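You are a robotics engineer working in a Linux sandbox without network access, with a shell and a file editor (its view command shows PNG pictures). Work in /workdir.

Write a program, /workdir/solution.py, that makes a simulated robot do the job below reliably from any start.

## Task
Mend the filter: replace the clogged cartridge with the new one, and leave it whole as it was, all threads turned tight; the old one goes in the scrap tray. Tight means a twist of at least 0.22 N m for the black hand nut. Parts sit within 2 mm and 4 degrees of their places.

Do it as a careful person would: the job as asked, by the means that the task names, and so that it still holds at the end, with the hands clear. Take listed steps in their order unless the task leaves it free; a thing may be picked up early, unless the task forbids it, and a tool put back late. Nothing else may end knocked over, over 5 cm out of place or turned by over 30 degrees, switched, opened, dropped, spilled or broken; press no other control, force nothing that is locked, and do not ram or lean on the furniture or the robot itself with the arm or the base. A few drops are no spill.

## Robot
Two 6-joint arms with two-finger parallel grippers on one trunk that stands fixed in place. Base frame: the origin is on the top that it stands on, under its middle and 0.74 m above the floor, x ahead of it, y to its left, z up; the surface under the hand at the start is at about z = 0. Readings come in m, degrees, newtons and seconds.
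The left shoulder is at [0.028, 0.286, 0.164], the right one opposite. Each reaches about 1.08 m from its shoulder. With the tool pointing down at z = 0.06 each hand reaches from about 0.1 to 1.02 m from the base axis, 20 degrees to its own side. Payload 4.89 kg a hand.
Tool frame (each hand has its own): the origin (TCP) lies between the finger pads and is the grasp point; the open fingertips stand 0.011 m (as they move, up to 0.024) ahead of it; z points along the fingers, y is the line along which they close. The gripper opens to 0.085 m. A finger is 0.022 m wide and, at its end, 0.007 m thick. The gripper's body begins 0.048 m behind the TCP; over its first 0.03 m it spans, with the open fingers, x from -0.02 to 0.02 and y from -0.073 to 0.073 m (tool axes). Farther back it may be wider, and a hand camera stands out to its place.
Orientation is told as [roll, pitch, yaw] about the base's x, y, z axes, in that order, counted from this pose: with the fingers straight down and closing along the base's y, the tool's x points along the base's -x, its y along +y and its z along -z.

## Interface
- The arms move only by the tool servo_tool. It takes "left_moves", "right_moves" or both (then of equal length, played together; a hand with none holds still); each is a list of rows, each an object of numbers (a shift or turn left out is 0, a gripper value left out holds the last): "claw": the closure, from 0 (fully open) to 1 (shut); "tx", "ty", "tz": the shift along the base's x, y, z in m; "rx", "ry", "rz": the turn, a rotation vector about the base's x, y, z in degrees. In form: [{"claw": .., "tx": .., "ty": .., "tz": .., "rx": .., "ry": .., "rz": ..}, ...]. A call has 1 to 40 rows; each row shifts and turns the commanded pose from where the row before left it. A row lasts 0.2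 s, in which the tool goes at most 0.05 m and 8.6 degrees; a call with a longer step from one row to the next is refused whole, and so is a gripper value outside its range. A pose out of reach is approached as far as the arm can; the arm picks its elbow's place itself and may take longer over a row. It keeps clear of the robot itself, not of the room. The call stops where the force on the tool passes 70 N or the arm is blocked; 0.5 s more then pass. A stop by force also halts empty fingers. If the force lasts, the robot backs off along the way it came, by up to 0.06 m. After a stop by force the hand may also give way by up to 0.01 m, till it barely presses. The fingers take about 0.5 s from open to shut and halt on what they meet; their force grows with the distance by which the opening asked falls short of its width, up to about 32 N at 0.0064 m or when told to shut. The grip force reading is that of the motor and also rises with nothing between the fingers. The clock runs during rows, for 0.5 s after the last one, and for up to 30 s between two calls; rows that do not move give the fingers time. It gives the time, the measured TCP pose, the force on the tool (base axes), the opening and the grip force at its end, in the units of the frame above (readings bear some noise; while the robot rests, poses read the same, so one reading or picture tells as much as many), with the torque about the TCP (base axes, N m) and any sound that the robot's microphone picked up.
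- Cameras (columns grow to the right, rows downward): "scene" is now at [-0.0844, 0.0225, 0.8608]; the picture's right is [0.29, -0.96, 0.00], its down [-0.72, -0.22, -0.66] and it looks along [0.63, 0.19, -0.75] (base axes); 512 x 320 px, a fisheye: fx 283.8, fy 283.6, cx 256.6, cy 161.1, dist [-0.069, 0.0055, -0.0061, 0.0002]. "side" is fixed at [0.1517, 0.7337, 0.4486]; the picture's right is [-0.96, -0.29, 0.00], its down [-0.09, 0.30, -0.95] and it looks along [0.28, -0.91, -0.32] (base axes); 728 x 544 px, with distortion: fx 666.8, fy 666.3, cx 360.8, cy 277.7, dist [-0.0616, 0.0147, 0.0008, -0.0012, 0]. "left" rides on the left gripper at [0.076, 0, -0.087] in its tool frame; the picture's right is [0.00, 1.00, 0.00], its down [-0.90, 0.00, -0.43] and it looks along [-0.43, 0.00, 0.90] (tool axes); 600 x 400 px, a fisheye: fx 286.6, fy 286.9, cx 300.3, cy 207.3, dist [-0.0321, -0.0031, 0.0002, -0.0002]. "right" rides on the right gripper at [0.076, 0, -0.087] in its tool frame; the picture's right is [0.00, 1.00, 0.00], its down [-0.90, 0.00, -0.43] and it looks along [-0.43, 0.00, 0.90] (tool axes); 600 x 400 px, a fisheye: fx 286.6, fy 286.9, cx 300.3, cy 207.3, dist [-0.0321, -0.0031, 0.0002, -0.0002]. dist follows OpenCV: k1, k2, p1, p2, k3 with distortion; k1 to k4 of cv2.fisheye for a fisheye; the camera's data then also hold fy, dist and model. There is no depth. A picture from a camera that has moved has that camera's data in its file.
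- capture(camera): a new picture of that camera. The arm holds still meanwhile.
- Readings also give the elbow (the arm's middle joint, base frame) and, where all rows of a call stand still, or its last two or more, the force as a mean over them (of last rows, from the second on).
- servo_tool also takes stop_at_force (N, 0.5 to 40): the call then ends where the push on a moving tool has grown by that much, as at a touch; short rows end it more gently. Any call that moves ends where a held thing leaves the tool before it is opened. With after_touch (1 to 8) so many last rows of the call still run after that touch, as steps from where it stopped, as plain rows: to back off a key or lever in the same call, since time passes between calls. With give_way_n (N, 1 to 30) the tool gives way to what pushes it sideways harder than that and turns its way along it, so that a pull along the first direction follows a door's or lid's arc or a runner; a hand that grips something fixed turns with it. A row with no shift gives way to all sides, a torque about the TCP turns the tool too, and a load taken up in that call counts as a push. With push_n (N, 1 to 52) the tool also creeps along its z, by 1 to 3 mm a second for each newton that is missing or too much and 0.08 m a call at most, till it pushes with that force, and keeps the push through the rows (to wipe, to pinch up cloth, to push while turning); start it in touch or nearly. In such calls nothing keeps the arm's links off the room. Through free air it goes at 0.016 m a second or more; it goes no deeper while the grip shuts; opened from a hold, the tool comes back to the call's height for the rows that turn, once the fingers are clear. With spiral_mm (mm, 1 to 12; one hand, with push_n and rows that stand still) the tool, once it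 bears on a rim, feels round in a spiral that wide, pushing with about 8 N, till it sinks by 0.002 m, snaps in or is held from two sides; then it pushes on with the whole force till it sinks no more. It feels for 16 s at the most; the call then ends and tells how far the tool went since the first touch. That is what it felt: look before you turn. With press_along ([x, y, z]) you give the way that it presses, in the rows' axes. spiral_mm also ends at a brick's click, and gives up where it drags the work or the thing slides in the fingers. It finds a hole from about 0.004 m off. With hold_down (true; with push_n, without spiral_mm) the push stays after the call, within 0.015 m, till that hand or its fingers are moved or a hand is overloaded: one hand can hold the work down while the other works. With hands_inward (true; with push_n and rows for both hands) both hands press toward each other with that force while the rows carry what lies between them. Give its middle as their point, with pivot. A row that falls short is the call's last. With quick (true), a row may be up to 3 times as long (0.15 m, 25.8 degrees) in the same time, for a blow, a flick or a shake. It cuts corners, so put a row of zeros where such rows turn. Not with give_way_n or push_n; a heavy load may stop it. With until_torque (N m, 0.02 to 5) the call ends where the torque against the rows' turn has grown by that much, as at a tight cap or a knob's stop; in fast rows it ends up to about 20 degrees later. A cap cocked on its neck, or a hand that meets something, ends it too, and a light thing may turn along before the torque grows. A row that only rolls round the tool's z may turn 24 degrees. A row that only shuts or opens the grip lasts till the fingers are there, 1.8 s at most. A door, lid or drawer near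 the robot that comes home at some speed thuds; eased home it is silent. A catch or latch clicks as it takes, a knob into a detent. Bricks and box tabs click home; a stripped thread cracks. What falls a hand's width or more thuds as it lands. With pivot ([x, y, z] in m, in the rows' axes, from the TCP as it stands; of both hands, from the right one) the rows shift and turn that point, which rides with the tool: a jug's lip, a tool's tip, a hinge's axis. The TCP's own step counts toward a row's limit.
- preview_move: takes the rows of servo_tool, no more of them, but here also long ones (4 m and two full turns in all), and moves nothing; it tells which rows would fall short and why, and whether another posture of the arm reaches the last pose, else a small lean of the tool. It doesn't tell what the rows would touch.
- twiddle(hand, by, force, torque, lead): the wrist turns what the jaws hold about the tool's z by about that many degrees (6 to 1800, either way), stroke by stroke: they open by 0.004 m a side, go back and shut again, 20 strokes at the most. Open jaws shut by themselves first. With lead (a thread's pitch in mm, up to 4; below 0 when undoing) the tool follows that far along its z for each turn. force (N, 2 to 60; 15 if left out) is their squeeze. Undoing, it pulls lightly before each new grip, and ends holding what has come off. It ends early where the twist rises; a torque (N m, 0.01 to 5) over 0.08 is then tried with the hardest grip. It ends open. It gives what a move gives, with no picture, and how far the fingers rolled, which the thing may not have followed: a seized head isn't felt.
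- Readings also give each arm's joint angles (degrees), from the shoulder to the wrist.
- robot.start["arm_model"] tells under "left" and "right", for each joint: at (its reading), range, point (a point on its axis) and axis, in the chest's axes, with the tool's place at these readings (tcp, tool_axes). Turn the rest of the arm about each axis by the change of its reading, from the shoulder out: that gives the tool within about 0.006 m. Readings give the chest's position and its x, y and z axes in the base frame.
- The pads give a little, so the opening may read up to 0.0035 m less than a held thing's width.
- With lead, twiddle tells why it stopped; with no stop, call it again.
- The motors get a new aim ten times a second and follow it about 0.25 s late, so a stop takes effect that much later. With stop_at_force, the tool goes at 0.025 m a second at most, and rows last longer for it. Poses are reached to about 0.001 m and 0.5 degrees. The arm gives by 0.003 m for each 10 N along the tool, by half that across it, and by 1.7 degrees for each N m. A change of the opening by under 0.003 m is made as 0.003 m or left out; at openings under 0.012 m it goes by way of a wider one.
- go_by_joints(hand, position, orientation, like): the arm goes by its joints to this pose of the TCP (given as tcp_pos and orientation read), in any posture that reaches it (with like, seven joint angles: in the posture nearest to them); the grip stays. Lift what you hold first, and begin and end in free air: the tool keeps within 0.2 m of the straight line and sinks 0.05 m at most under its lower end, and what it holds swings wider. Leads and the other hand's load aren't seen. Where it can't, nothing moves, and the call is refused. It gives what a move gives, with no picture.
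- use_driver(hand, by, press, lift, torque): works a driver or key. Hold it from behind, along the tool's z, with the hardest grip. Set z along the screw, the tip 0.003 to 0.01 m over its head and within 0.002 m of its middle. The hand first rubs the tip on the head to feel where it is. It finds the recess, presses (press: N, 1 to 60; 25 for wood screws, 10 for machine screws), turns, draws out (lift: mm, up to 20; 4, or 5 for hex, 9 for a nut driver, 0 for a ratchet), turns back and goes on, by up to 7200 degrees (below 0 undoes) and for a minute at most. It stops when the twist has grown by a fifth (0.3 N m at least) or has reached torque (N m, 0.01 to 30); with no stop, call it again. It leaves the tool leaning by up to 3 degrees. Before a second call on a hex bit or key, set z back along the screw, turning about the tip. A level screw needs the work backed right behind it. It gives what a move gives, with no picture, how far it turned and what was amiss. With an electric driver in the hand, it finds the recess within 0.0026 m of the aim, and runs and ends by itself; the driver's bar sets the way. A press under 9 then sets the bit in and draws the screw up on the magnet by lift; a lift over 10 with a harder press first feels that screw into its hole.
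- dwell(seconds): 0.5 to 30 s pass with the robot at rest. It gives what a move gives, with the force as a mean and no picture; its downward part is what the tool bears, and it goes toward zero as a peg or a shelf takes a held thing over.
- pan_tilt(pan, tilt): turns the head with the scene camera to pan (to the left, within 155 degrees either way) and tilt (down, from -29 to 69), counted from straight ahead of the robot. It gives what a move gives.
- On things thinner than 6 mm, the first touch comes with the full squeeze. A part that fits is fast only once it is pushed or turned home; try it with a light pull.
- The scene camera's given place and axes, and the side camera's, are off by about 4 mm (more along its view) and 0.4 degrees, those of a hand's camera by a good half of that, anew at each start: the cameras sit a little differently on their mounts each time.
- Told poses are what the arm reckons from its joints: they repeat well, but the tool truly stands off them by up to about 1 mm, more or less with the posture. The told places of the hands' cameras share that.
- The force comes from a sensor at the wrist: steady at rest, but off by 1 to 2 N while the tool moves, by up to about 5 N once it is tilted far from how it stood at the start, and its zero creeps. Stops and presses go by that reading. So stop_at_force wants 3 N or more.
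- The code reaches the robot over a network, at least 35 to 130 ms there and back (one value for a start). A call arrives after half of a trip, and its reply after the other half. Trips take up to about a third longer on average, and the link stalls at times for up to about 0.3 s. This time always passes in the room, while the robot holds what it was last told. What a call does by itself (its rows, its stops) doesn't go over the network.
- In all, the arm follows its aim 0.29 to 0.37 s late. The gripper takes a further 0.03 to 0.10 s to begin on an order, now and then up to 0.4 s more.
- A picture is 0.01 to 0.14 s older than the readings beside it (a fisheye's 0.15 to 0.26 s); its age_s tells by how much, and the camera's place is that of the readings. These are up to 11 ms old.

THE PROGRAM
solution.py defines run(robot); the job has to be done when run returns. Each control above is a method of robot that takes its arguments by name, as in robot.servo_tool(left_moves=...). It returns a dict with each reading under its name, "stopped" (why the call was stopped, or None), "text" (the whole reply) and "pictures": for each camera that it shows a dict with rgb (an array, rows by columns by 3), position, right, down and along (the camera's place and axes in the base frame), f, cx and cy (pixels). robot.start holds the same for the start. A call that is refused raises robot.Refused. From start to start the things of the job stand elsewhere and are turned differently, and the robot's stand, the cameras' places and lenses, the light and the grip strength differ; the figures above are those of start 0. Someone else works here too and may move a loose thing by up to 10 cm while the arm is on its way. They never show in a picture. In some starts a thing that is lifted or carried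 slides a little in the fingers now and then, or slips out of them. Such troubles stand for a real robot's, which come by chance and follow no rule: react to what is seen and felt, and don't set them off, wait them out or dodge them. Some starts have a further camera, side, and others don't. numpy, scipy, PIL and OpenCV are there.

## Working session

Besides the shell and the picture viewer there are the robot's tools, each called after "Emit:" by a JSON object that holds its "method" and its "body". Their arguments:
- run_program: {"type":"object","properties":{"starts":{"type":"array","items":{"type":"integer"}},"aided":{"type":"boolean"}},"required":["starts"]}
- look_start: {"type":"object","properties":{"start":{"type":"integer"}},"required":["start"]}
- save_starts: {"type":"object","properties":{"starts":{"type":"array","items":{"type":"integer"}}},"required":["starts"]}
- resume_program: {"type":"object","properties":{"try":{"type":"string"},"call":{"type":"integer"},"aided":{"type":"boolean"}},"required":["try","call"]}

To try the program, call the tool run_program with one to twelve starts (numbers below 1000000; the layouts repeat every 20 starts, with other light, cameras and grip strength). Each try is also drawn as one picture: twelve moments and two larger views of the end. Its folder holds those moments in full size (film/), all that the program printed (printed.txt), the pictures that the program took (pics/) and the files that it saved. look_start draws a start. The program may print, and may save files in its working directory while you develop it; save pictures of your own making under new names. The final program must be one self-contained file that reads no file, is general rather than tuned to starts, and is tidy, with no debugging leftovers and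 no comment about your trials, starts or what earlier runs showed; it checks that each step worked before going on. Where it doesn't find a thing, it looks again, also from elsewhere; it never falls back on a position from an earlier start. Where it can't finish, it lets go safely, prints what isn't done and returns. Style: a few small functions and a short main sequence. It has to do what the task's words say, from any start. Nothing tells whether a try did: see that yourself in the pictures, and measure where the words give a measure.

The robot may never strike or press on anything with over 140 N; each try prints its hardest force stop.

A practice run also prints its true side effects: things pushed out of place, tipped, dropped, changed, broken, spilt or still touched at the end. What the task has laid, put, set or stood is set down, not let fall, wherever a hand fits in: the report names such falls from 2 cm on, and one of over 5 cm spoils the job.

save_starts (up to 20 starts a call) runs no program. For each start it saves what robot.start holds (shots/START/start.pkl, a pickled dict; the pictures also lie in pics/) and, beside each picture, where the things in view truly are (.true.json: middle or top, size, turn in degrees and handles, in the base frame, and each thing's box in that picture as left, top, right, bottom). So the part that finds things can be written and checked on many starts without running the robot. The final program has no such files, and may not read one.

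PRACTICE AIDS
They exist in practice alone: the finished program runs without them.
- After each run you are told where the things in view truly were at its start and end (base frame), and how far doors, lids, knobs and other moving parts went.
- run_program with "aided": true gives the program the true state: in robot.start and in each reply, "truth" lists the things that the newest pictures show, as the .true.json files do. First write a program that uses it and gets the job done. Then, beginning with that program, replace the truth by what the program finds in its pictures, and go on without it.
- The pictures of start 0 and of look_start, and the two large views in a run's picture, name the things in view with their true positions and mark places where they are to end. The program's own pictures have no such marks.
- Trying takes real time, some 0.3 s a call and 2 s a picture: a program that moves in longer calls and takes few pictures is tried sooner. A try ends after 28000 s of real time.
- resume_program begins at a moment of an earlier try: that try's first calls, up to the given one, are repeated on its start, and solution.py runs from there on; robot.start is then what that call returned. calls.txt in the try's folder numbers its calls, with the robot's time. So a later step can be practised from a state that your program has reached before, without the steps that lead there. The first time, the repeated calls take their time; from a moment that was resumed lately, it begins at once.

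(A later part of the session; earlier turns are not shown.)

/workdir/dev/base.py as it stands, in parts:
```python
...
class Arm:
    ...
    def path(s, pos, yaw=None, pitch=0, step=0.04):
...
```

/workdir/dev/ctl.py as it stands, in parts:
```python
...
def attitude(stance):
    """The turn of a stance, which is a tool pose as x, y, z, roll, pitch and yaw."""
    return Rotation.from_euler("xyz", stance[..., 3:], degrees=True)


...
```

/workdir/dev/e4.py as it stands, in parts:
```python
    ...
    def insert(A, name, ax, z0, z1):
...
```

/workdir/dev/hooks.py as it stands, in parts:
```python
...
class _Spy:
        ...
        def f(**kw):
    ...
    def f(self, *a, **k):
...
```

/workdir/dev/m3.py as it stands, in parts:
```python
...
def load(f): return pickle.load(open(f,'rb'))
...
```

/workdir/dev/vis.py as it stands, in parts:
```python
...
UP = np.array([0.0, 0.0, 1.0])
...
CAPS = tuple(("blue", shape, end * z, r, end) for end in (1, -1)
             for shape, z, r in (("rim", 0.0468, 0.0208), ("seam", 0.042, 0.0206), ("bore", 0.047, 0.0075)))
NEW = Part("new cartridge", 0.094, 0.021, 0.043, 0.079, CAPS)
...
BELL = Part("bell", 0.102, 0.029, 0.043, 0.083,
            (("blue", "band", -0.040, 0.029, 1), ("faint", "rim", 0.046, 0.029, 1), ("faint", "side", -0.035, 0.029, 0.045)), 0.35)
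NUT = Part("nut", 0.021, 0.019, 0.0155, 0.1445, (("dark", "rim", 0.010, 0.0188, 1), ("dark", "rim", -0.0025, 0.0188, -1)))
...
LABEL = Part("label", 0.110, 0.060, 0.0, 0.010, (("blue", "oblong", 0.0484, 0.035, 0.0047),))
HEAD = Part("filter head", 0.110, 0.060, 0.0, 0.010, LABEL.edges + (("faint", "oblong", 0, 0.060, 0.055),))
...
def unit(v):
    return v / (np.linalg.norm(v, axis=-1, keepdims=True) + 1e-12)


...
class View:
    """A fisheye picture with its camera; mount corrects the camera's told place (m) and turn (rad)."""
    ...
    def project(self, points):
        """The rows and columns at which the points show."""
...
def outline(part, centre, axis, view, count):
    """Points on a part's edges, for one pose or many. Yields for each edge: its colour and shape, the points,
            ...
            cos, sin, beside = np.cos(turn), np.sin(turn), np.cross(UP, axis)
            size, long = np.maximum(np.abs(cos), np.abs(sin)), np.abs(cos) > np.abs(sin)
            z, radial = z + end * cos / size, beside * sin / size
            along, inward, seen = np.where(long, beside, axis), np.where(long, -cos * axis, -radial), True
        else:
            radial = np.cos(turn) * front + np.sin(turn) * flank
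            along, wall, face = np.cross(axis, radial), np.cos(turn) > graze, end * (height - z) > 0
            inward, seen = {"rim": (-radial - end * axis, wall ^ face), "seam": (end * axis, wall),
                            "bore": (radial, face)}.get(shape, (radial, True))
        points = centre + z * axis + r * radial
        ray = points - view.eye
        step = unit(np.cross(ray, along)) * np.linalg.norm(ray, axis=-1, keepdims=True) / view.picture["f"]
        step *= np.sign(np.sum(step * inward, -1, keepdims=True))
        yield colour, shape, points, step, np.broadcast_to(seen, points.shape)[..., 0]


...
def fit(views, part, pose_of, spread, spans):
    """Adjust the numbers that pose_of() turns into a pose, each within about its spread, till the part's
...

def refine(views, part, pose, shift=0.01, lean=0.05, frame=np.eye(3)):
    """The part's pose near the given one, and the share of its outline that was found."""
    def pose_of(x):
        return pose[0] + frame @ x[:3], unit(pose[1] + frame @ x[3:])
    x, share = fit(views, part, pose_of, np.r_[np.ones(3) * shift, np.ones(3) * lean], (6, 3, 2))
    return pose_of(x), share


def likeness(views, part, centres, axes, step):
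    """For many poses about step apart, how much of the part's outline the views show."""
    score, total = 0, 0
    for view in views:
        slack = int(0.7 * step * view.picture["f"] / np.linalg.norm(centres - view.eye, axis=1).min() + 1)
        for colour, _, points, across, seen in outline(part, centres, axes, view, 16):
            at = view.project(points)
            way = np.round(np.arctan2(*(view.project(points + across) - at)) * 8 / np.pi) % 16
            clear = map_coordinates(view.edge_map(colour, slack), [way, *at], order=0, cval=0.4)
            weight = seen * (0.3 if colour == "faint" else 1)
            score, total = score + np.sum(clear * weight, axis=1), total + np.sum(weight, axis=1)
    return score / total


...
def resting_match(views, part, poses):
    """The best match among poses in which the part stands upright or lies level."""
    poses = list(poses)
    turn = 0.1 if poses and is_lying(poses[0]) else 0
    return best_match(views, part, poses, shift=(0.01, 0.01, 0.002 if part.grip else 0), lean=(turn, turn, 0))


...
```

```bash
cd /workdir && cat > dev/off.py <<'EOF'
import sys,glob,json,pickle,time; sys.path.insert(0,'/workdir/dev')
exec(open('/workdir/dev/vis.py').read()+open('/workdir/dev/ctl.py').read())
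from PIL import Image
np.set_printoptions(suppress=True,precision=1,linewidth=220,floatmode='fixed')
NAMES={'nut':'black hand nut','bell':'clear filter bell','label':'water filter head','filter head':'water filter head'}
def looks(run): return pickle.load(open(f'/workdir/runs/{run}/looks.pkl','rb'))
def view(run,n,rows=None):
    L=looks(run)[n]; f=glob.glob(f'/workdir/runs/{run}/pics/{n:03d}_{L["cam"]}.png')[0]
    p=json.load(open(f[:-3]+'json')); p['rgb']=np.array(Image.open(f).convert('RGB')); p['position']=np.array(p['position'])
    return View(p,L['mount'],rows),L
def draw(v,items,box=None,sc=2):
    im=cv2.resize(v.picture['rgb'],None,fx=sc,fy=sc,interpolation=cv2.INTER_CUBIC)
    for part,pose in items:
        for colour,shape,pts,step,seen in outline(part,*pose,v,48):
            for r,c in v.project(pts[seen]).T:
                if abs(r)<1e3 and abs(c)<1e3: cv2.circle(im,(int(round((c+.5)*sc-.5)),int(round((r+.5)*sc-.5))),1,(255,255,0) if colour=='faint' else (255,0,0),-1)
    if box: im=im[box[1]*sc:box[3]*sc,box[0]*sc:box[2]*sc]
    return im
def sheet(ims,cols,out='/workdir/pics/m.png'):
    h=max(i.shape[0] for i in ims); w=max(i.shape[1] for i in ims)
    M=np.zeros((h*((len(ims)+cols-1)//cols),w*cols,3),np.uint8)
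    for k,i in enumerate(ims): M[(k//cols)*h:(k//cols)*h+i.shape[0],(k%cols)*w:(k%cols)*w+i.shape[1]]=i
    Image.fromarray(M).save(out)
def tpose(L,part):
    t=L['truth'][NAMES.get(part.name,part.name)]; a=np.radians(t['yaw'])
    if part in (HEAD,LABEL): return np.r_[t['centre'][:2],.01],np.array([np.sin(a),-np.cos(a),0])
    return np.array(t['centre']),(UP if t['tilt']<45 else np.array([np.sin(a),-np.cos(a),0]))
EOF
ls runs/008_start25/pics | grep png | tr '\n' ' ' | cut -c1-600; cat > dev/t1.py <<'EOF'
from off import *
r='008_start25'; ims=[]
print(list(looks(r)))
for n in (176,179,205):
    v,L=view(r,n); p,q=resting_match([v],NEW,[tpose(L,NEW)]); print(q,(p[0]-tpose(L,NEW)[0])*1000); ims.append(draw(v,[(NEW,p)],(200,100,400,400),3))
sheet(ims,3)
EOF
python3 dev/t1.py
```

```text
000_left.png 000_right.png 000_scene.png 000_side.png 008_right.png 012_right.png 016_right.png 019_right.png 023_right.png 026_right.png 030_right.png 033_right.png 037_right.png 043_left.png 046_left.png 049_left.png 053_left.png 056_left.png 060_left.png 063_left.png 067_left.png 070_left.png 131_left.png 139_left.png 147_left.png 155_left.png 167_left.png 175_left.png 179_left.png 188_left.png 192_left.png 195_left.png 199_left.png 203_left.png 207_left.png 211_left.png 217_left.png 220_left.png 230_left.png 233_left.png 239_left.png 244_left.png 249_left.png 253_left.png 256_left.png 259_
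[6, 9, 12, 15, 18, 21, 24, 27, 30, 34, 37, 40, 43, 46, 49, 52, 55, 58, 107, 114, 121, 128, 139, 146, 150, 158, 162, 165, 168, 172, 176, 179, 185, 188, 197, 200, 205, 210, 214, 218, 221, 224, 232, 235, 240, 245, 267, 270, 273, 281, 284, 289, 293, 297, 300, 303, 311, 314, 319, 323, 327, 330, 333]Traceback (most recent call last):
  File "/workdir/dev/t1.py", line 5, in <module>
    v,L=view(r,n); p,q=resting_match([v],NEW,[tpose(L,NEW)]); print(q,(p[0]-tpose(L,NEW)[0])*1000); ims.append(draw(v,[(NEW,p)],(200,100,400,400),3))
        ~~~~^^^^^
  File "/workdir/dev/off.py", line 8, in view
    L=looks(run)[n]; f=glob.glob(f'/workdir/runs/{run}/pics/{n:03d}_{L["cam"]}.png')[0]
                       ~~~~~~~~~~~~~~~~~~~~~~~~~~~~~~~~~~~~~~~~~~~~~~~~~~~~~~~~~~~~~^^^
IndexError: list index out of range
```

View /workdir/pics/m.png

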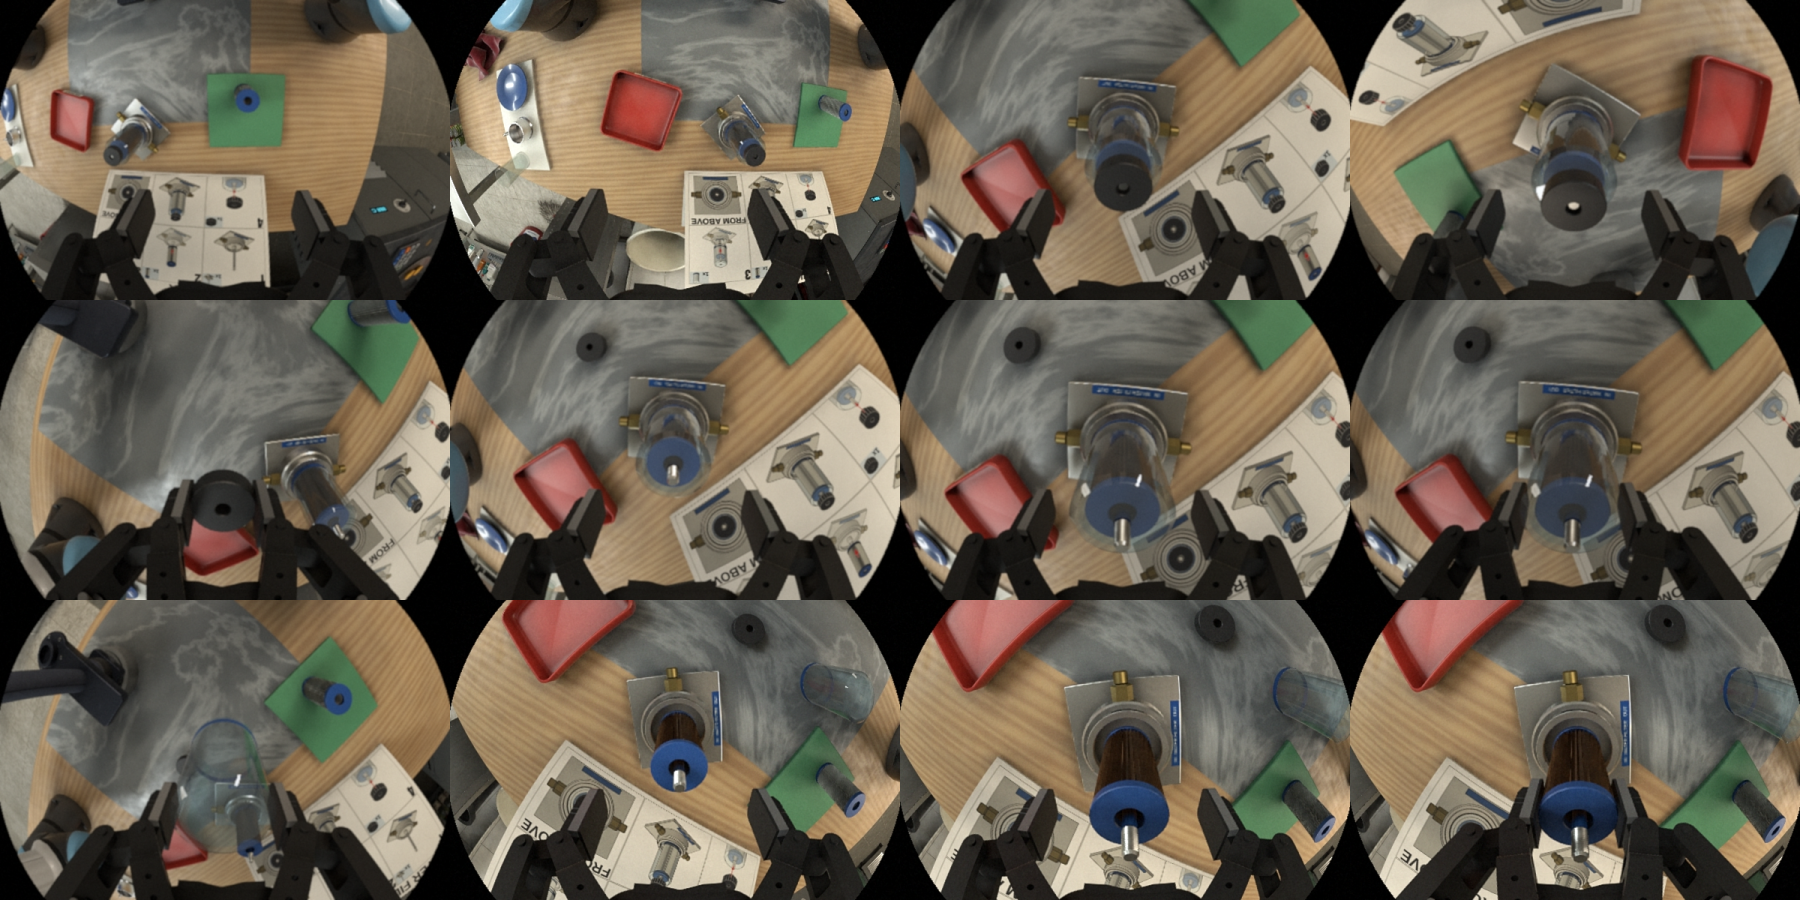

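```bash
cd /workdir && python3 - <<'EOF'
s=open('dev/off.py').read()
s=s.replace("""L=looks(run)[n]; f=glob.glob(f'/workdir/runs/{run}/pics/{n:03d}_{L["cam"]}.png')[0]""","""A=looks(run); L=A[n]; f=sorted([f for f in glob.glob(f'/workdir/runs/{run}/pics/*.png') if '/000_' not in f],key=lambda f:int(f.split('/')[-1].split('_')[0]))[list(A).index(n)]""")
open('dev/off.py','w').write(s)
EOF
cat > dev/lg.sh <<'EOF'
sed -E 's/(left|right) joints allow[^|]*(\| )?//' /workdir/runs/$1/log.txt | grep -vE '^ *[0-9]+ +[0-9.]+ +[lr] [0-9]+ (\{\})? +p .* w [0-9.]+ *$' | grep -v "'claw': 0.3\|'claw': 0}" | sed -E "s/\{'stop_at_force': ([0-9]+)\}/saf\1/; s/ +/ /g; s/stopped in row [0-9]+ \([a-z]+ hand\): //; s/the force on the tool changed by as much as was asked/TOUCH/" | cut -c1-260
EOF
sh dev/lg.sh 008_start1 | sed -n '/refit new/,$p' | grep -v "match new cartridge 0.[0-4]" | head -40;  sh dev/lg.sh 008_start1 | grep -E "mount|cal share|hold"; sh dev/lg.sh 008_start25 | grep -E "mount|cal share|hold|left the tool"
cat > dev/t1.py <<'EOF'
from off import *
ims=[]
for r,n,P in (('008_start25',176,NEW),('008_start25',179,NEW),('008_start25',205,NEW),('008_start18',160,NEW),('008_start18',181,BELL),('008_start18',184,BELL),('008_start18',190,BELL),('008_start18',208,NUT)):
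    v,L=view(r,n); p,q=resting_match([v],P,[tpose(L,P)]); print(q,(p[0]-tpose(L,P)[0])*1000); ims.append(draw(v,[(P,p)],(215,100,385,360),3))
sheet(ims,4)
EOF
python3 dev/t1.py
```

```text
 150 263.6 > refit new cartridge
 150 263.6 > pick new cartridge
 150 263.6 > over_part new cartridge
 150 263.6 > survey
 156 271.9 match new cartridge 0.81 [ 309.0 -248.5 48.6] ax [0.0 0.0] ERR [ 38.0 -459.5 -8.4] tilt 0
 156 271.9 match new cartridge 0.75 [270.1 211.4 57.1] ax [0.0 0.0] ERR [-0.9 0.4 0.1] tilt 0
 156 271.9 match new cartridge 0.50 [ 25.4 -613.5 24.0] ax (159, 0) ERR [-245.6 -824.5 -33.0] tilt 0
 156 271.9 search new cartridge 4 3.8s
 160 282.4 match new cartridge 0.82 [269.9 211.2 57.0] ax [0.0 0.0] ERR [-1.1 0.2 0.0] tilt 0
 161 285.3 l 10 saf6 p [270.2 210.6 100.3] [-0.2, 0.2, 90.0] F [-0.4, -0.3, 0.0] T [0.03, -0.06, -0.01] w 0.0853 
 163 286.3 match new cartridge 0.75 [270.0 211.5 56.7] ax [0.0 0.0] ERR [-1.0 0.5 -0.3] tilt 0
 164 288.5 l 1 {'claw': 1} p [269.9 210.7 100.3] [0.3, 0.0, 90.0] F [-0.4, 0.1, -0.2] T [-0.01, -0.08, 0.0] w 0.0415 
 164 288.5 > put_on new cartridge
 164 288.5 > over_filter
 167 295.6 match label 0.98 [354.8 -33.5 10.0] ax (133, 0) ERR [ -0.2 0.5 -66.0] tilt 0
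 169 296.7 hold new cartridge [0.76, 0.76, 0.76, 0.35, 0.42] [ 0.9 0.0 -43.6] [-0.2 -0.0] -> [ -0.1 -0.5 -43.7] [-0.5 -0.0] | [354.5 -34.0 218.7] ax [-0.3 0.5] ERR [-0.5 -0.0 -0.3] tilt 1
 172 307.7 l 40 saf4 p [355.6 -34.0 158.3] [0.2, 0.5, -46.8] F [-0.1, 0.1, -0.3] T [0.0, -0.02, -0.03] w 0.0415 
 173 311.6 l 17 saf4 p [355.8 -34.3 122.2] [0.2, 0.5, -46.8] F [-0.1, 0.0, 0.8] T [-0.02, -0.06, -0.01] w 0.0415 TOUCH
 175 313.9 > check_seated new cartridge
 177 316.2 l 1 {'claw': 0.7} p [354.6 -33.8 174.3] [-0.3, 0.3, -46.8] F [-0.6, 0.1, -0.7] T [-0.02, -0.09, -0.03] w 0.0261 
 178 319.3 l 12 saf4 p [354.9 -33.6 149.8] [0.3, 0.0, -46.8] F [-0.3, -0.2, 1.1] T [0.05, -0.04, 0.0] w 0.0261 TOUCH
 180 321.5 > refit bell
 180 321.5 > pick bell
 180 321.5 > over_part bell
 184 325.6 match bell 0.65 [180.2 -40.3 52.3] ax [0.0 0.0] ERR [-0.8 0.7 1.3] tilt 0
 185 328.7 l 10 saf6 p [180.1 -40.1 95.1] [0.1, -0.1, -76.8] F [-0.5, 0.0, 0.4] T [0.02, -0.08, -0.01] w 0.0853 
 187 329.6 match bell 0.68 [180.1 -40.5 53.1] ax [0.0 0.0] ERR [-0.9 0.5 2.1] tilt 0
 188 331.8 l 1 {'claw': 1} p [180.1 -40.1 95.5] [-0.2, 0.0, -76.8] F [-0.5, 0.3, 0.5] T [-0.03, -0.06, -0.03] w 0.058 
 188 331.8 > put_on bell
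 188 331.8 > over_filter
 191 336.4 match label 0.94 [354.3 -33.5 10.0] ax (133, 0) ERR [ -0.7 0.5 -66.0] tilt 0
 193 337.6 hold bell [0.54, 0.43, 0.3, 0.52, 0.36] [ 0.3 -0.0 -42.1] [0.1 0.0] -> [ 0.6 -0.6 -43.2] [ 0.8 -0.0] | [354.7 -34.1 223.5] ax [ 0.5 -0.9] ERR [-0.3 -0.1 1.5] tilt 0
 196 348.6 l 40 saf4 p [353.8 -32.1 162.1] [0.0, -0.8, -47.1] F [-0.3, 0.1, -1.2] T [0.01, -0.05, -0.01] w 0.058 
 197 350.6 l 17 saf4 p [354.3 -32.2 149.4] [0.0, -0.8, -47.1] F [0.3, 0.2, 0.2] T [-0.01, 0.03, -0.01] w 0.058 TOUCH
 198 354.5 l 3 {} {'push_n': 8, 'spiral_mm': 4} p [354.8 -33.4 135.0] [0.6, -0.7, -47.1] F [-0.4, 0.0, 0.9] T [0.02, 0.0, -0.02] w 0.058 the left tool went since the first touch: [0.0007, -0.0015, -0.0143] | it sank and bears again, or is held from two sides; 
 199 355.6 l 6 saf4 p [354.8 -33.4 134.9] [0.6, -0.7, -47.1] F [-0.2, 0.1, 1.1] T [0.0, -0.08, -0.04] w 0.058 TOUCH
 199 355.6 !! NameError("name 'wobble' is not defined") [354.8 -33.4 134.9 0.6 -0.7 -47.1] Traceback (most recent call last):
 File "solution.py", line 845, in f
 try: return g(self, *a, **k)
 ~^^^^^^^^^^^^^^^
 30 48.2 cal share 0.81 [355.2 -36.7 144.5] ax [0.0 0.0] ERR [-0.8 -0.7 0.5] tilt 0
 30 48.2 mount [-1.5 0.5 2.4 -6.6 -1.2 -1.0] bias [-0.07, -0.57]
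 55 87.4 cal share 0.83 [354.5 -35.3 144.5] ax [0.0 0.0] ERR [-1.5 0.7 0.5] tilt 0
 55 87.4 mount [ 1.1 -1.2 -2.3 -2.7 -2.3 -0.8] bias [-0.04, -0.22]
 106 191.2 hold nut [0.63, 0.48, 0.62, 0.42, 0.46] [ -0.9 0.0 -15.5] [0.0 0.0] -> [ 0.3 0.9 -15.8] [-0.5 0.0] | [219.3 60.3 55.0] ax [-0.0 -0.5] ERR [-0.7 0.3 0.0] tilt 0
 120 219.6 hold bell [0.59, 0.45, 0.57, 0.35, 0.39] [ -0.6 0.0 -42.2] [ 0.3 -0.0] -> [ 0.2 -0.6 -40.8] [ 0.4 -0.2] | [179.0 -40.8 97.5] ax [-0.1 0.1] ERR [-1.0 0.2 1.5] tilt 0
 138 249.2 hold clogged cartridge [0.79, 0.79, 0.51, 0.63, 0.29] [ -0.1 -0.0 -42.4] [0.0 0.0] -> [ -0.2 -0.1 -42.1] [-0.2 -0.2] | [ 310.6 -248.4 95.1] ax [-0.1 0.2] ERR [-1.4 0.6 0.1] tilt 0
 169 296.7 hold new cartridge [0.76, 0.76, 0.76, 0.35, 0.42] [ 0.9 0.0 -43.6] [-0.2 -0.0] -> [ -0.1 -0.5 -43.7] [-0.5 -0.0] | [354.5 -34.0 218.7] ax [-0.3 0.5] ERR [-0.5 -0.0 -0.3] tilt 1
 193 337.6 hold bell [0.54, 0.43, 0.3, 0.52, 0.36] [ 0.3 -0.0 -42.1] [0.1 0.0] -> [ 0.6 -0.6 -43.2] [ 0.8 -0.0] | [354.7 -34.1 223.5] ax [ 0.5 -0.9] ERR [-0.3 -0.1 1.5] tilt 0
 30 46.9 cal share 0.73 [332.6 96.0 144.5] ax [0.0 0.0] ERR [0.6 0.0 0.5] tilt 0
 30 46.9 mount [ 0.9 -0.5 2.7 0.6 -1.5 -0.6] bias [0.11, 0.19]
 55 84.9 cal share 0.82 [333.0 94.7 144.5] ax [0.0 0.0] ERR [ 1.0 -1.3 0.5] tilt 0
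 55 84.9 mount [ 1.6 -0.8 2.5 5.5 -1.4 -0.1] bias [-0.4, 0.02]
 107 190.5 hold nut [0.71, 0.53, 0.39, 0.65, 0.5] [ -0.4 -0.0 -15.5] [-0.2 0.0] -> [ 1.1 1.0 -15.6] [-0.3 0.0] | [179.8 -1.5 55.8] ax [ 0.2 -0.0] ERR [ 0.8 -0.5 -0.2] tilt 0
 121 218.2 hold bell [0.69, 0.67, 0.53, 0.42, 0.32] [ -0.1 0.0 -43.3] [ 0.0 -0.0] -> [ -0.3 -0.8 -42.4] [-0.2 -0.0] | [ 180.0 -100.0 96.8] ax [-0.1 -0.0] ERR [ 1.0 -1.0 0.8] tilt 0
 133 239.7 l 16 p [332.4 94.8 246.0] [0.0, 0.2, 7.5] F [0.3, 0.1, 0.0] T [-0.01, 0.05, -0.01] w 0.0 the held thing left the tool; the commanded pose is now the measured one
 150 263.3 hold clogged cartridge [0.7, 0.7, 0.45, 0.53, 0.31] [ -0.4 0.0 -43.7] [ 0.0 -0.0] -> [ -0.7 -0.8 -43.7] [ 0.0 -0.5] | [345.4 -84.6 95.0] ax [ 0.2 -0.9] ERR [ 1.4 -0.6 -1.0] tilt 1
 191 318.0 l 27 p [157.9 124.2 258.1] [-0.1, -21.8, -125.0] F [1.7, 0.3, 0.8] T [-0.02, 0.2, -0.08] w 0.0 heard: thud | the held thing left the tool; the commanded pose is now the measured one
0.7304266207984516 [ 0.6 -1.0 -1.9]
0.5134378541260958 [ 0.2 -0.4 -2.2]
0.5692837352199214 [ 1.1  0.3 -3.2]
0.7647951648515814 [ 0.2  1.3 -0.6]
0.6267511434853077 [ 1.9  1.1 -1.6]
0.6445365470154063 [1.7 1.1 1.1]
0.6359801185243423 [1.3 1.1 1.2]
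0.8362121433019638 [ 0.7  1.3 -0.7]
```

View /workdir/pics/m.png

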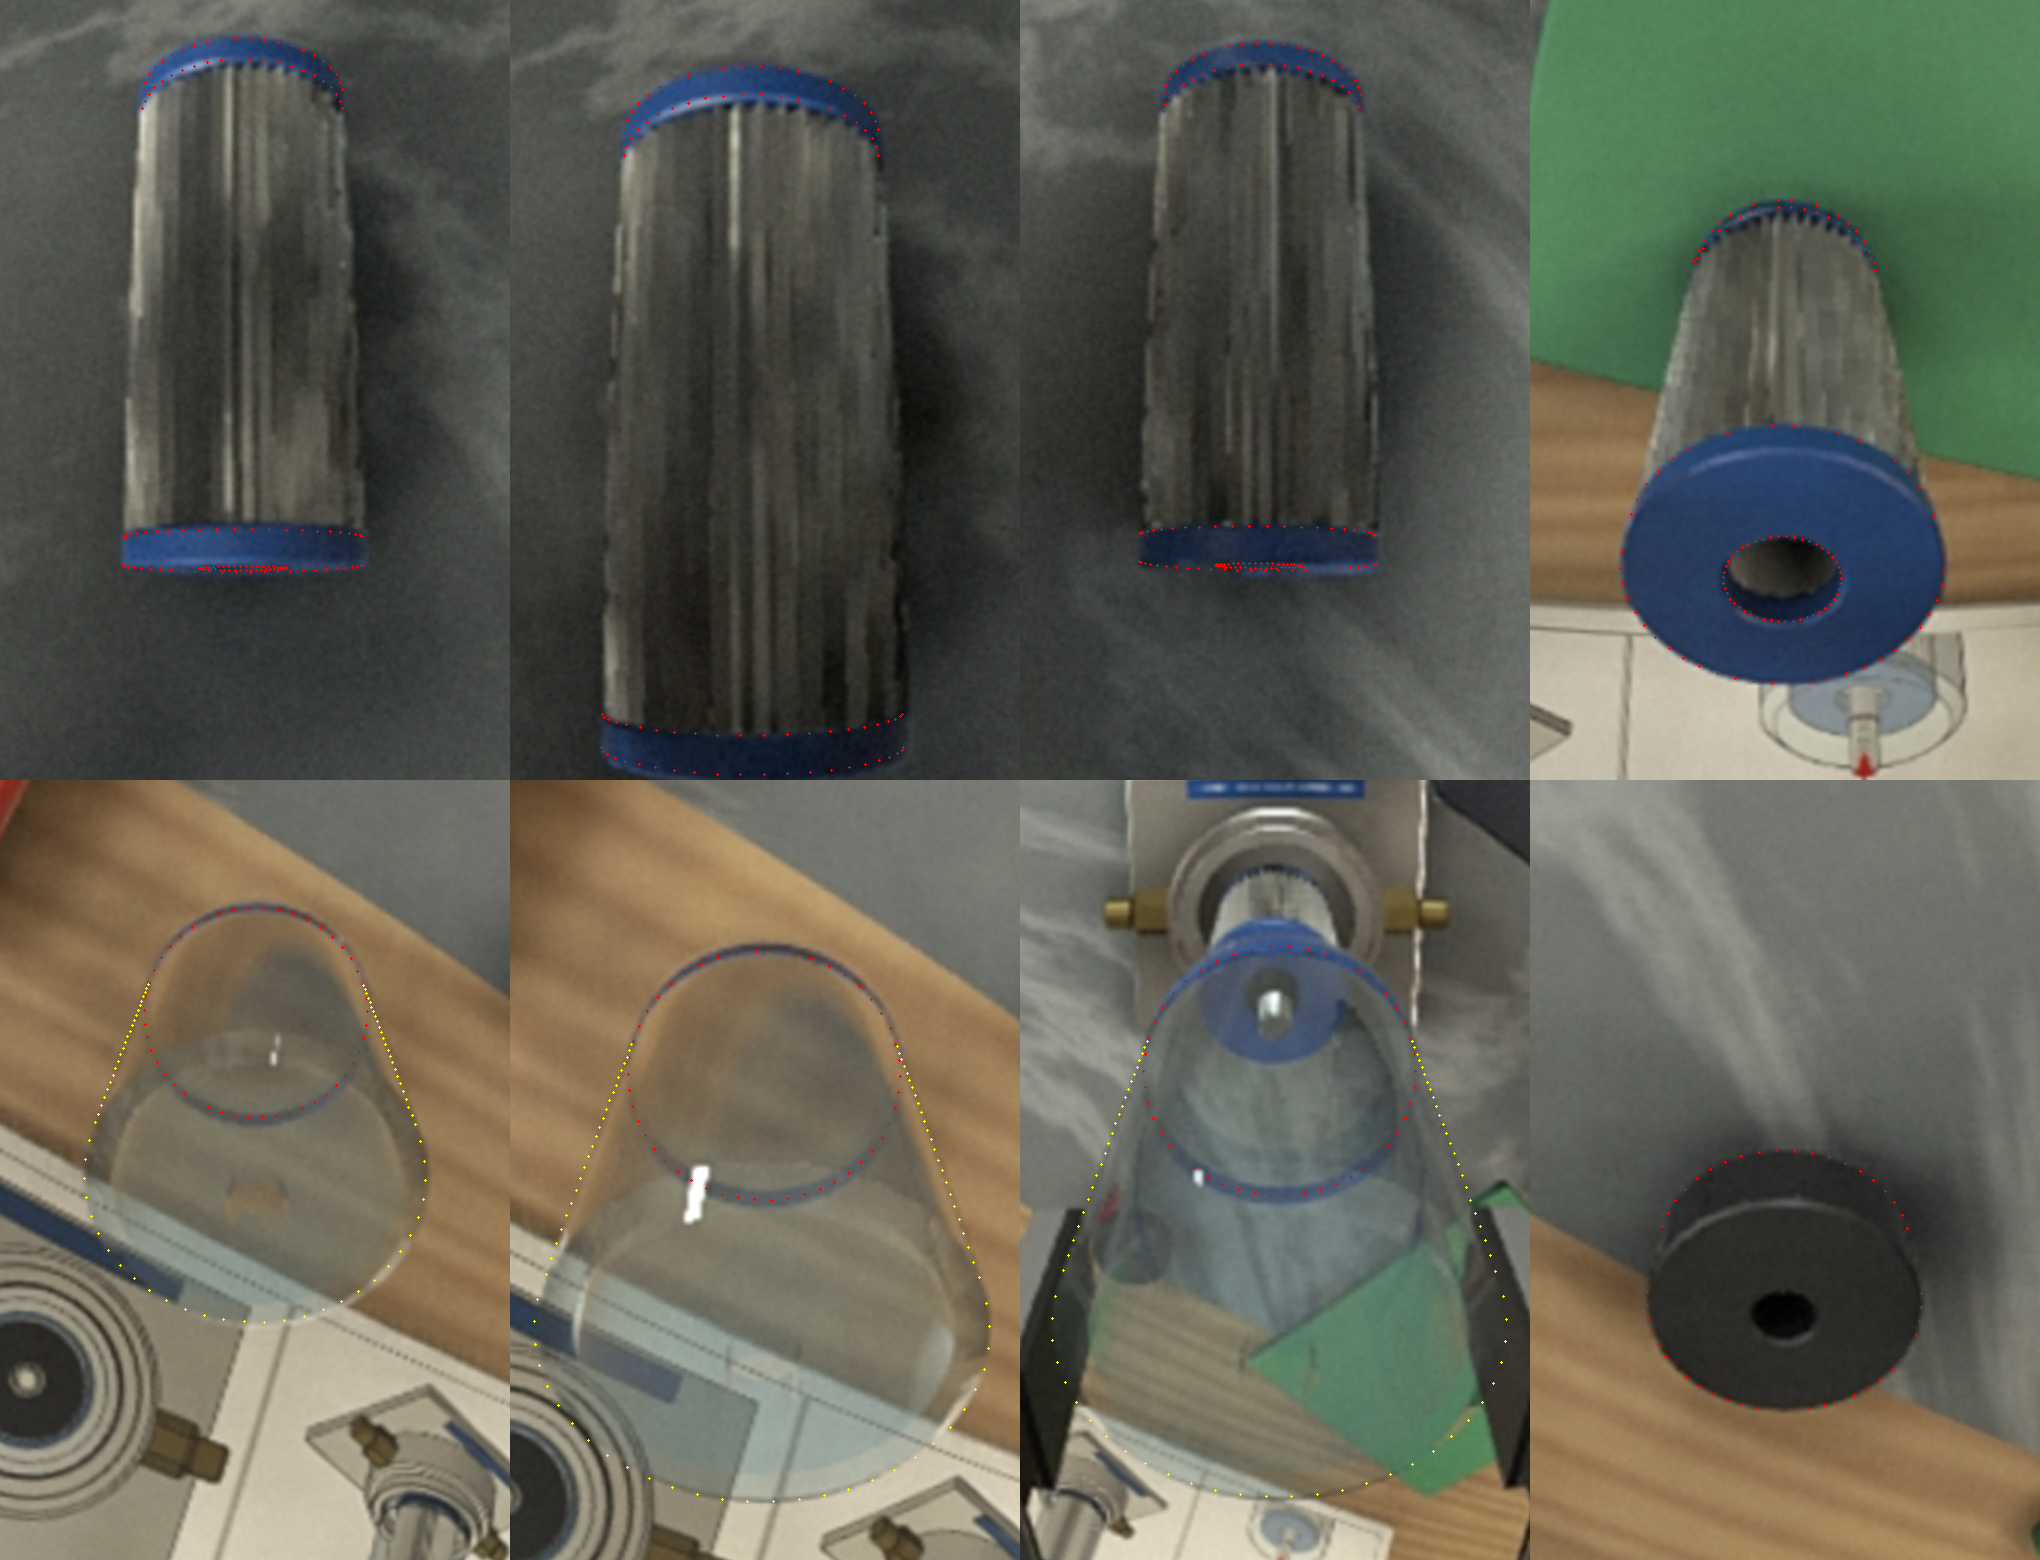

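```bash
cd /workdir && cat > dev/ed.py <<'EOF'
def edit(path, *pairs):
    s = open(path).read()
    for a, b in zip(pairs[::2], pairs[1::2]):
        if isinstance(a, tuple):
            i = s.index(a[0]); j = s.index(a[1], i + 1); s = s[:i] + b + s[j:]
        else:
            assert s.count(a) == 1, (s.count(a), a)
            s = s.replace(a, b)
    open(path, 'w').write(s)
EOF
python3 - <<'EOF'
import sys; sys.path.insert(0,'dev')
from ed import edit
edit('dev/vis.py',
'("seam", 0.042, 0.0206)','("seam", 0.041, 0.0206)',
'"bore": (radial, face)}','"bore": (radial, end * (height - z) * graze > 0.4 * r)}',
('def refine(','def likeness('),'''def refine(views, part, pose, shift, lean, frame=np.eye(3), pivot=0):
    """The part's pose near the given one, and the share of its outline that was found. It may shift and lean
    by about so much along the frame's axes, leaning about a point that far along its own."""
    def pose_of(x):
        axis = unit(pose[1] + frame @ x[3:])
        return pose[0] + frame @ x[:3] + pivot * (pose[1] - axis), axis
    x, share = fit(views, part, pose_of, np.r_[np.ones(3) * shift, np.ones(3) * lean], (6, 3, 2))
    return pose_of(x), share


''')
EOF
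cat > dev/t2.py <<'EOF'
from off import *
import dataclasses
runs=sys.argv[1:]
D=[]
for r in runs:
    for n,L in looks(r).items():
        t=L['truth'].get('clear filter bell')
        if t and np.linalg.norm(np.array(t['centre'][:2])-L['stance'][:2])<.01 and abs(t['centre'][2]-.083)>.002: D.append((r,n,*view(r,n)))
for name,E in (('all',BELL.edges),('band',BELL.edges[:1]),('band.2',(("blue","band",-0.040,0.0293,1),)),('band.3',(("blue","band",-0.039,0.0293,1),))):
    P=dataclasses.replace(BELL,edges=E); print(name)
    for r,n,v,L in D:
        p,q=refine([v],P,tpose(L,P),.003,0); print('  ',r,n,L['by'][-1],f'{q:.2f}',(p[0]-tpose(L,P)[0])*1000, 'tool',attitude(L['stance']).inv().apply(p[0]-L['stance'][:3])*1000)
for n in (176,179,205,210):
    v,L=view('008_start25',n); p,q=resting_match([v],NEW,[tpose(L,NEW)]); print(q,(p[0]-tpose(L,NEW)[0])*1000)
EOF
python3 dev/t2.py 008_start1 008_start18 008_start25
```

```text
all
   008_start1 120 check_hold 0.59 [-1.0  0.2  1.4] tool [  0.2  -0.6 -40.9]
   008_start1 184 home_in 0.65 [-0.8  0.7  1.2] tool [  0.1  -0.2 -82.5]
   008_start1 187 pick 0.67 [-0.9  0.5  2.1] tool [  0.3  -0.1 -42.1]
   008_start1 191 home_in 0.50 [-0.7  0.6  2.1] tool [ -0.1  -0.4 -42.6]
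   008_start1 193 check_hold 0.50 [-0.8  0.5  2.1] tool [ -0.1  -0.5 -42.6]
   008_start18 117 check_hold 0.66 [1.7 1.0 1.4] tool [  0.9   0.4 -41.9]
   008_start18 181 home_in 0.63 [ 1.9  1.1 -1.5] tool [  0.9   0.3 -84.6]
   008_start18 184 pick 0.64 [1.6 1.2 1.1] tool [ -0.0  -0.0 -40.8]
   008_start18 188 home_in 0.67 [1.3 1.0 1.7] tool [ -0.6   0.7 -41.0]
   008_start18 190 check_hold 0.66 [1.2 1.0 1.7] tool [ -0.6   0.7 -40.9]
   008_start25 121 check_hold 0.68 [ 1.0 -1.0  0.8] tool [ -0.3  -0.8 -42.4]
band
   008_start1 120 check_hold 0.32 [-0.7 -0.7 -1.2] tool [  1.1  -0.5 -43.5]
   008_start1 184 home_in 0.21 [-0.6  0.3 -0.1] tool [  0.5  -0.1 -83.8]
   008_start1 187 pick 0.29 [-0.7 -0.0  0.1] tool [  0.9  -0.1 -44.1]
   008_start1 191 home_in 0.36 [-0.1  0.7  1.0] tool [  0.2   0.1 -43.7]
   008_start1 193 check_hold 0.36 [-0.3  0.6  1.0] tool [  0.2  -0.0 -43.7]
   008_start18 117 check_hold 0.65 [1.5 1.0 1.3] tool [  0.8   0.5 -42.0]
   008_start18 181 home_in 0.58 [1.0 0.8 1.6] tool [ -0.0   0.5 -81.5]
   008_start18 184 pick 0.59 [1.2 1.0 1.8] tool [ -0.5   0.1 -40.1]
   008_start18 188 home_in 0.58 [1.4 1.2 1.2] tool [ -0.3   0.8 -41.5]
   008_start18 190 check_hold 0.57 [1.4 1.2 1.1] tool [ -0.3   0.8 -41.5]
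   008_start25 121 check_hold 0.61 [ 0.8 -1.3  1.8] tool [ -0.6  -1.0 -41.4]
band.2
   008_start1 120 check_hold 0.33 [-0.6 -1.1 -1.6] tool [  1.5  -0.5 -43.9]
   008_start1 184 home_in 0.20 [-0.6 -0.0 -0.2] tool [  0.9  -0.2 -83.9]
   008_start1 187 pick 0.29 [-0.7 -0.5 -0.4] tool [  1.3  -0.2 -44.6]
   008_start1 191 home_in 0.36 [ 0.4  0.0 -0.9] tool [  1.0  -0.0 -45.6]
   008_start1 193 check_hold 0.36 [ 0.3  0.0 -0.8] tool [  1.0  -0.0 -45.5]
   008_start18 117 check_hold 0.65 [ 2.2  1.4 -0.4] tool [  1.6   0.5 -43.7]
   008_start18 181 home_in 0.58 [ 1.6  1.2 -0.2] tool [  0.7   0.5 -83.3]
   008_start18 184 pick 0.59 [1.8 1.3 0.2] tool [  0.2   0.1 -41.7]
   008_start18 188 home_in 0.57 [ 2.1  1.6 -0.5] tool [  0.4   0.8 -43.2]
   008_start18 190 check_hold 0.57 [ 2.0  1.6 -0.6] tool [  0.4   0.8 -43.2]
   008_start25 121 check_hold 0.61 [ 1.5 -1.2  0.1] tool [  0.2  -1.0 -43.1]
band.3
   008_start1 120 check_hold 0.33 [-0.7 -0.9 -1.7] tool [  1.3  -0.5 -44.0]
   008_start1 184 home_in 0.20 [-0.6  0.1 -0.3] tool [  0.7  -0.2 -84.1]
   008_start1 187 pick 0.29 [-0.7 -0.3 -0.6] tool [  1.1  -0.2 -44.8]
   008_start1 191 home_in 0.36 [ 0.3  0.1 -1.8] tool [  1.0   0.0 -46.5]
   008_start1 193 check_hold 0.36 [ 0.3  0.0 -1.7] tool [  1.0  -0.1 -46.4]
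   008_start18 117 check_hold 0.65 [ 2.2  1.4 -1.4] tool [  1.6   0.5 -44.7]
   008_start18 181 home_in 0.58 [ 1.5  1.2 -1.0] tool [  0.6   0.5 -84.1]
   008_start18 184 pick 0.59 [ 1.7  1.3 -0.6] tool [  0.2   0.1 -42.5]
   008_start18 188 home_in 0.58 [ 2.0  1.6 -1.4] tool [  0.4   0.8 -44.1]
   008_start18 190 check_hold 0.57 [ 2.0  1.6 -1.5] tool [  0.4   0.7 -44.1]
   008_start25 121 check_hold 0.61 [ 1.5 -1.2 -0.8] tool [  0.1  -1.0 -44.0]
0.9699198266734248 [ 0.7 -1.2 -1.4]
0.8790185901929032 [ 0.3 -1.4 -1.1]
0.8418734948272291 [ 0.6 -0.6 -1.6]
0.8779936990012294 [ 0.9 -0.8 -1.5]
```

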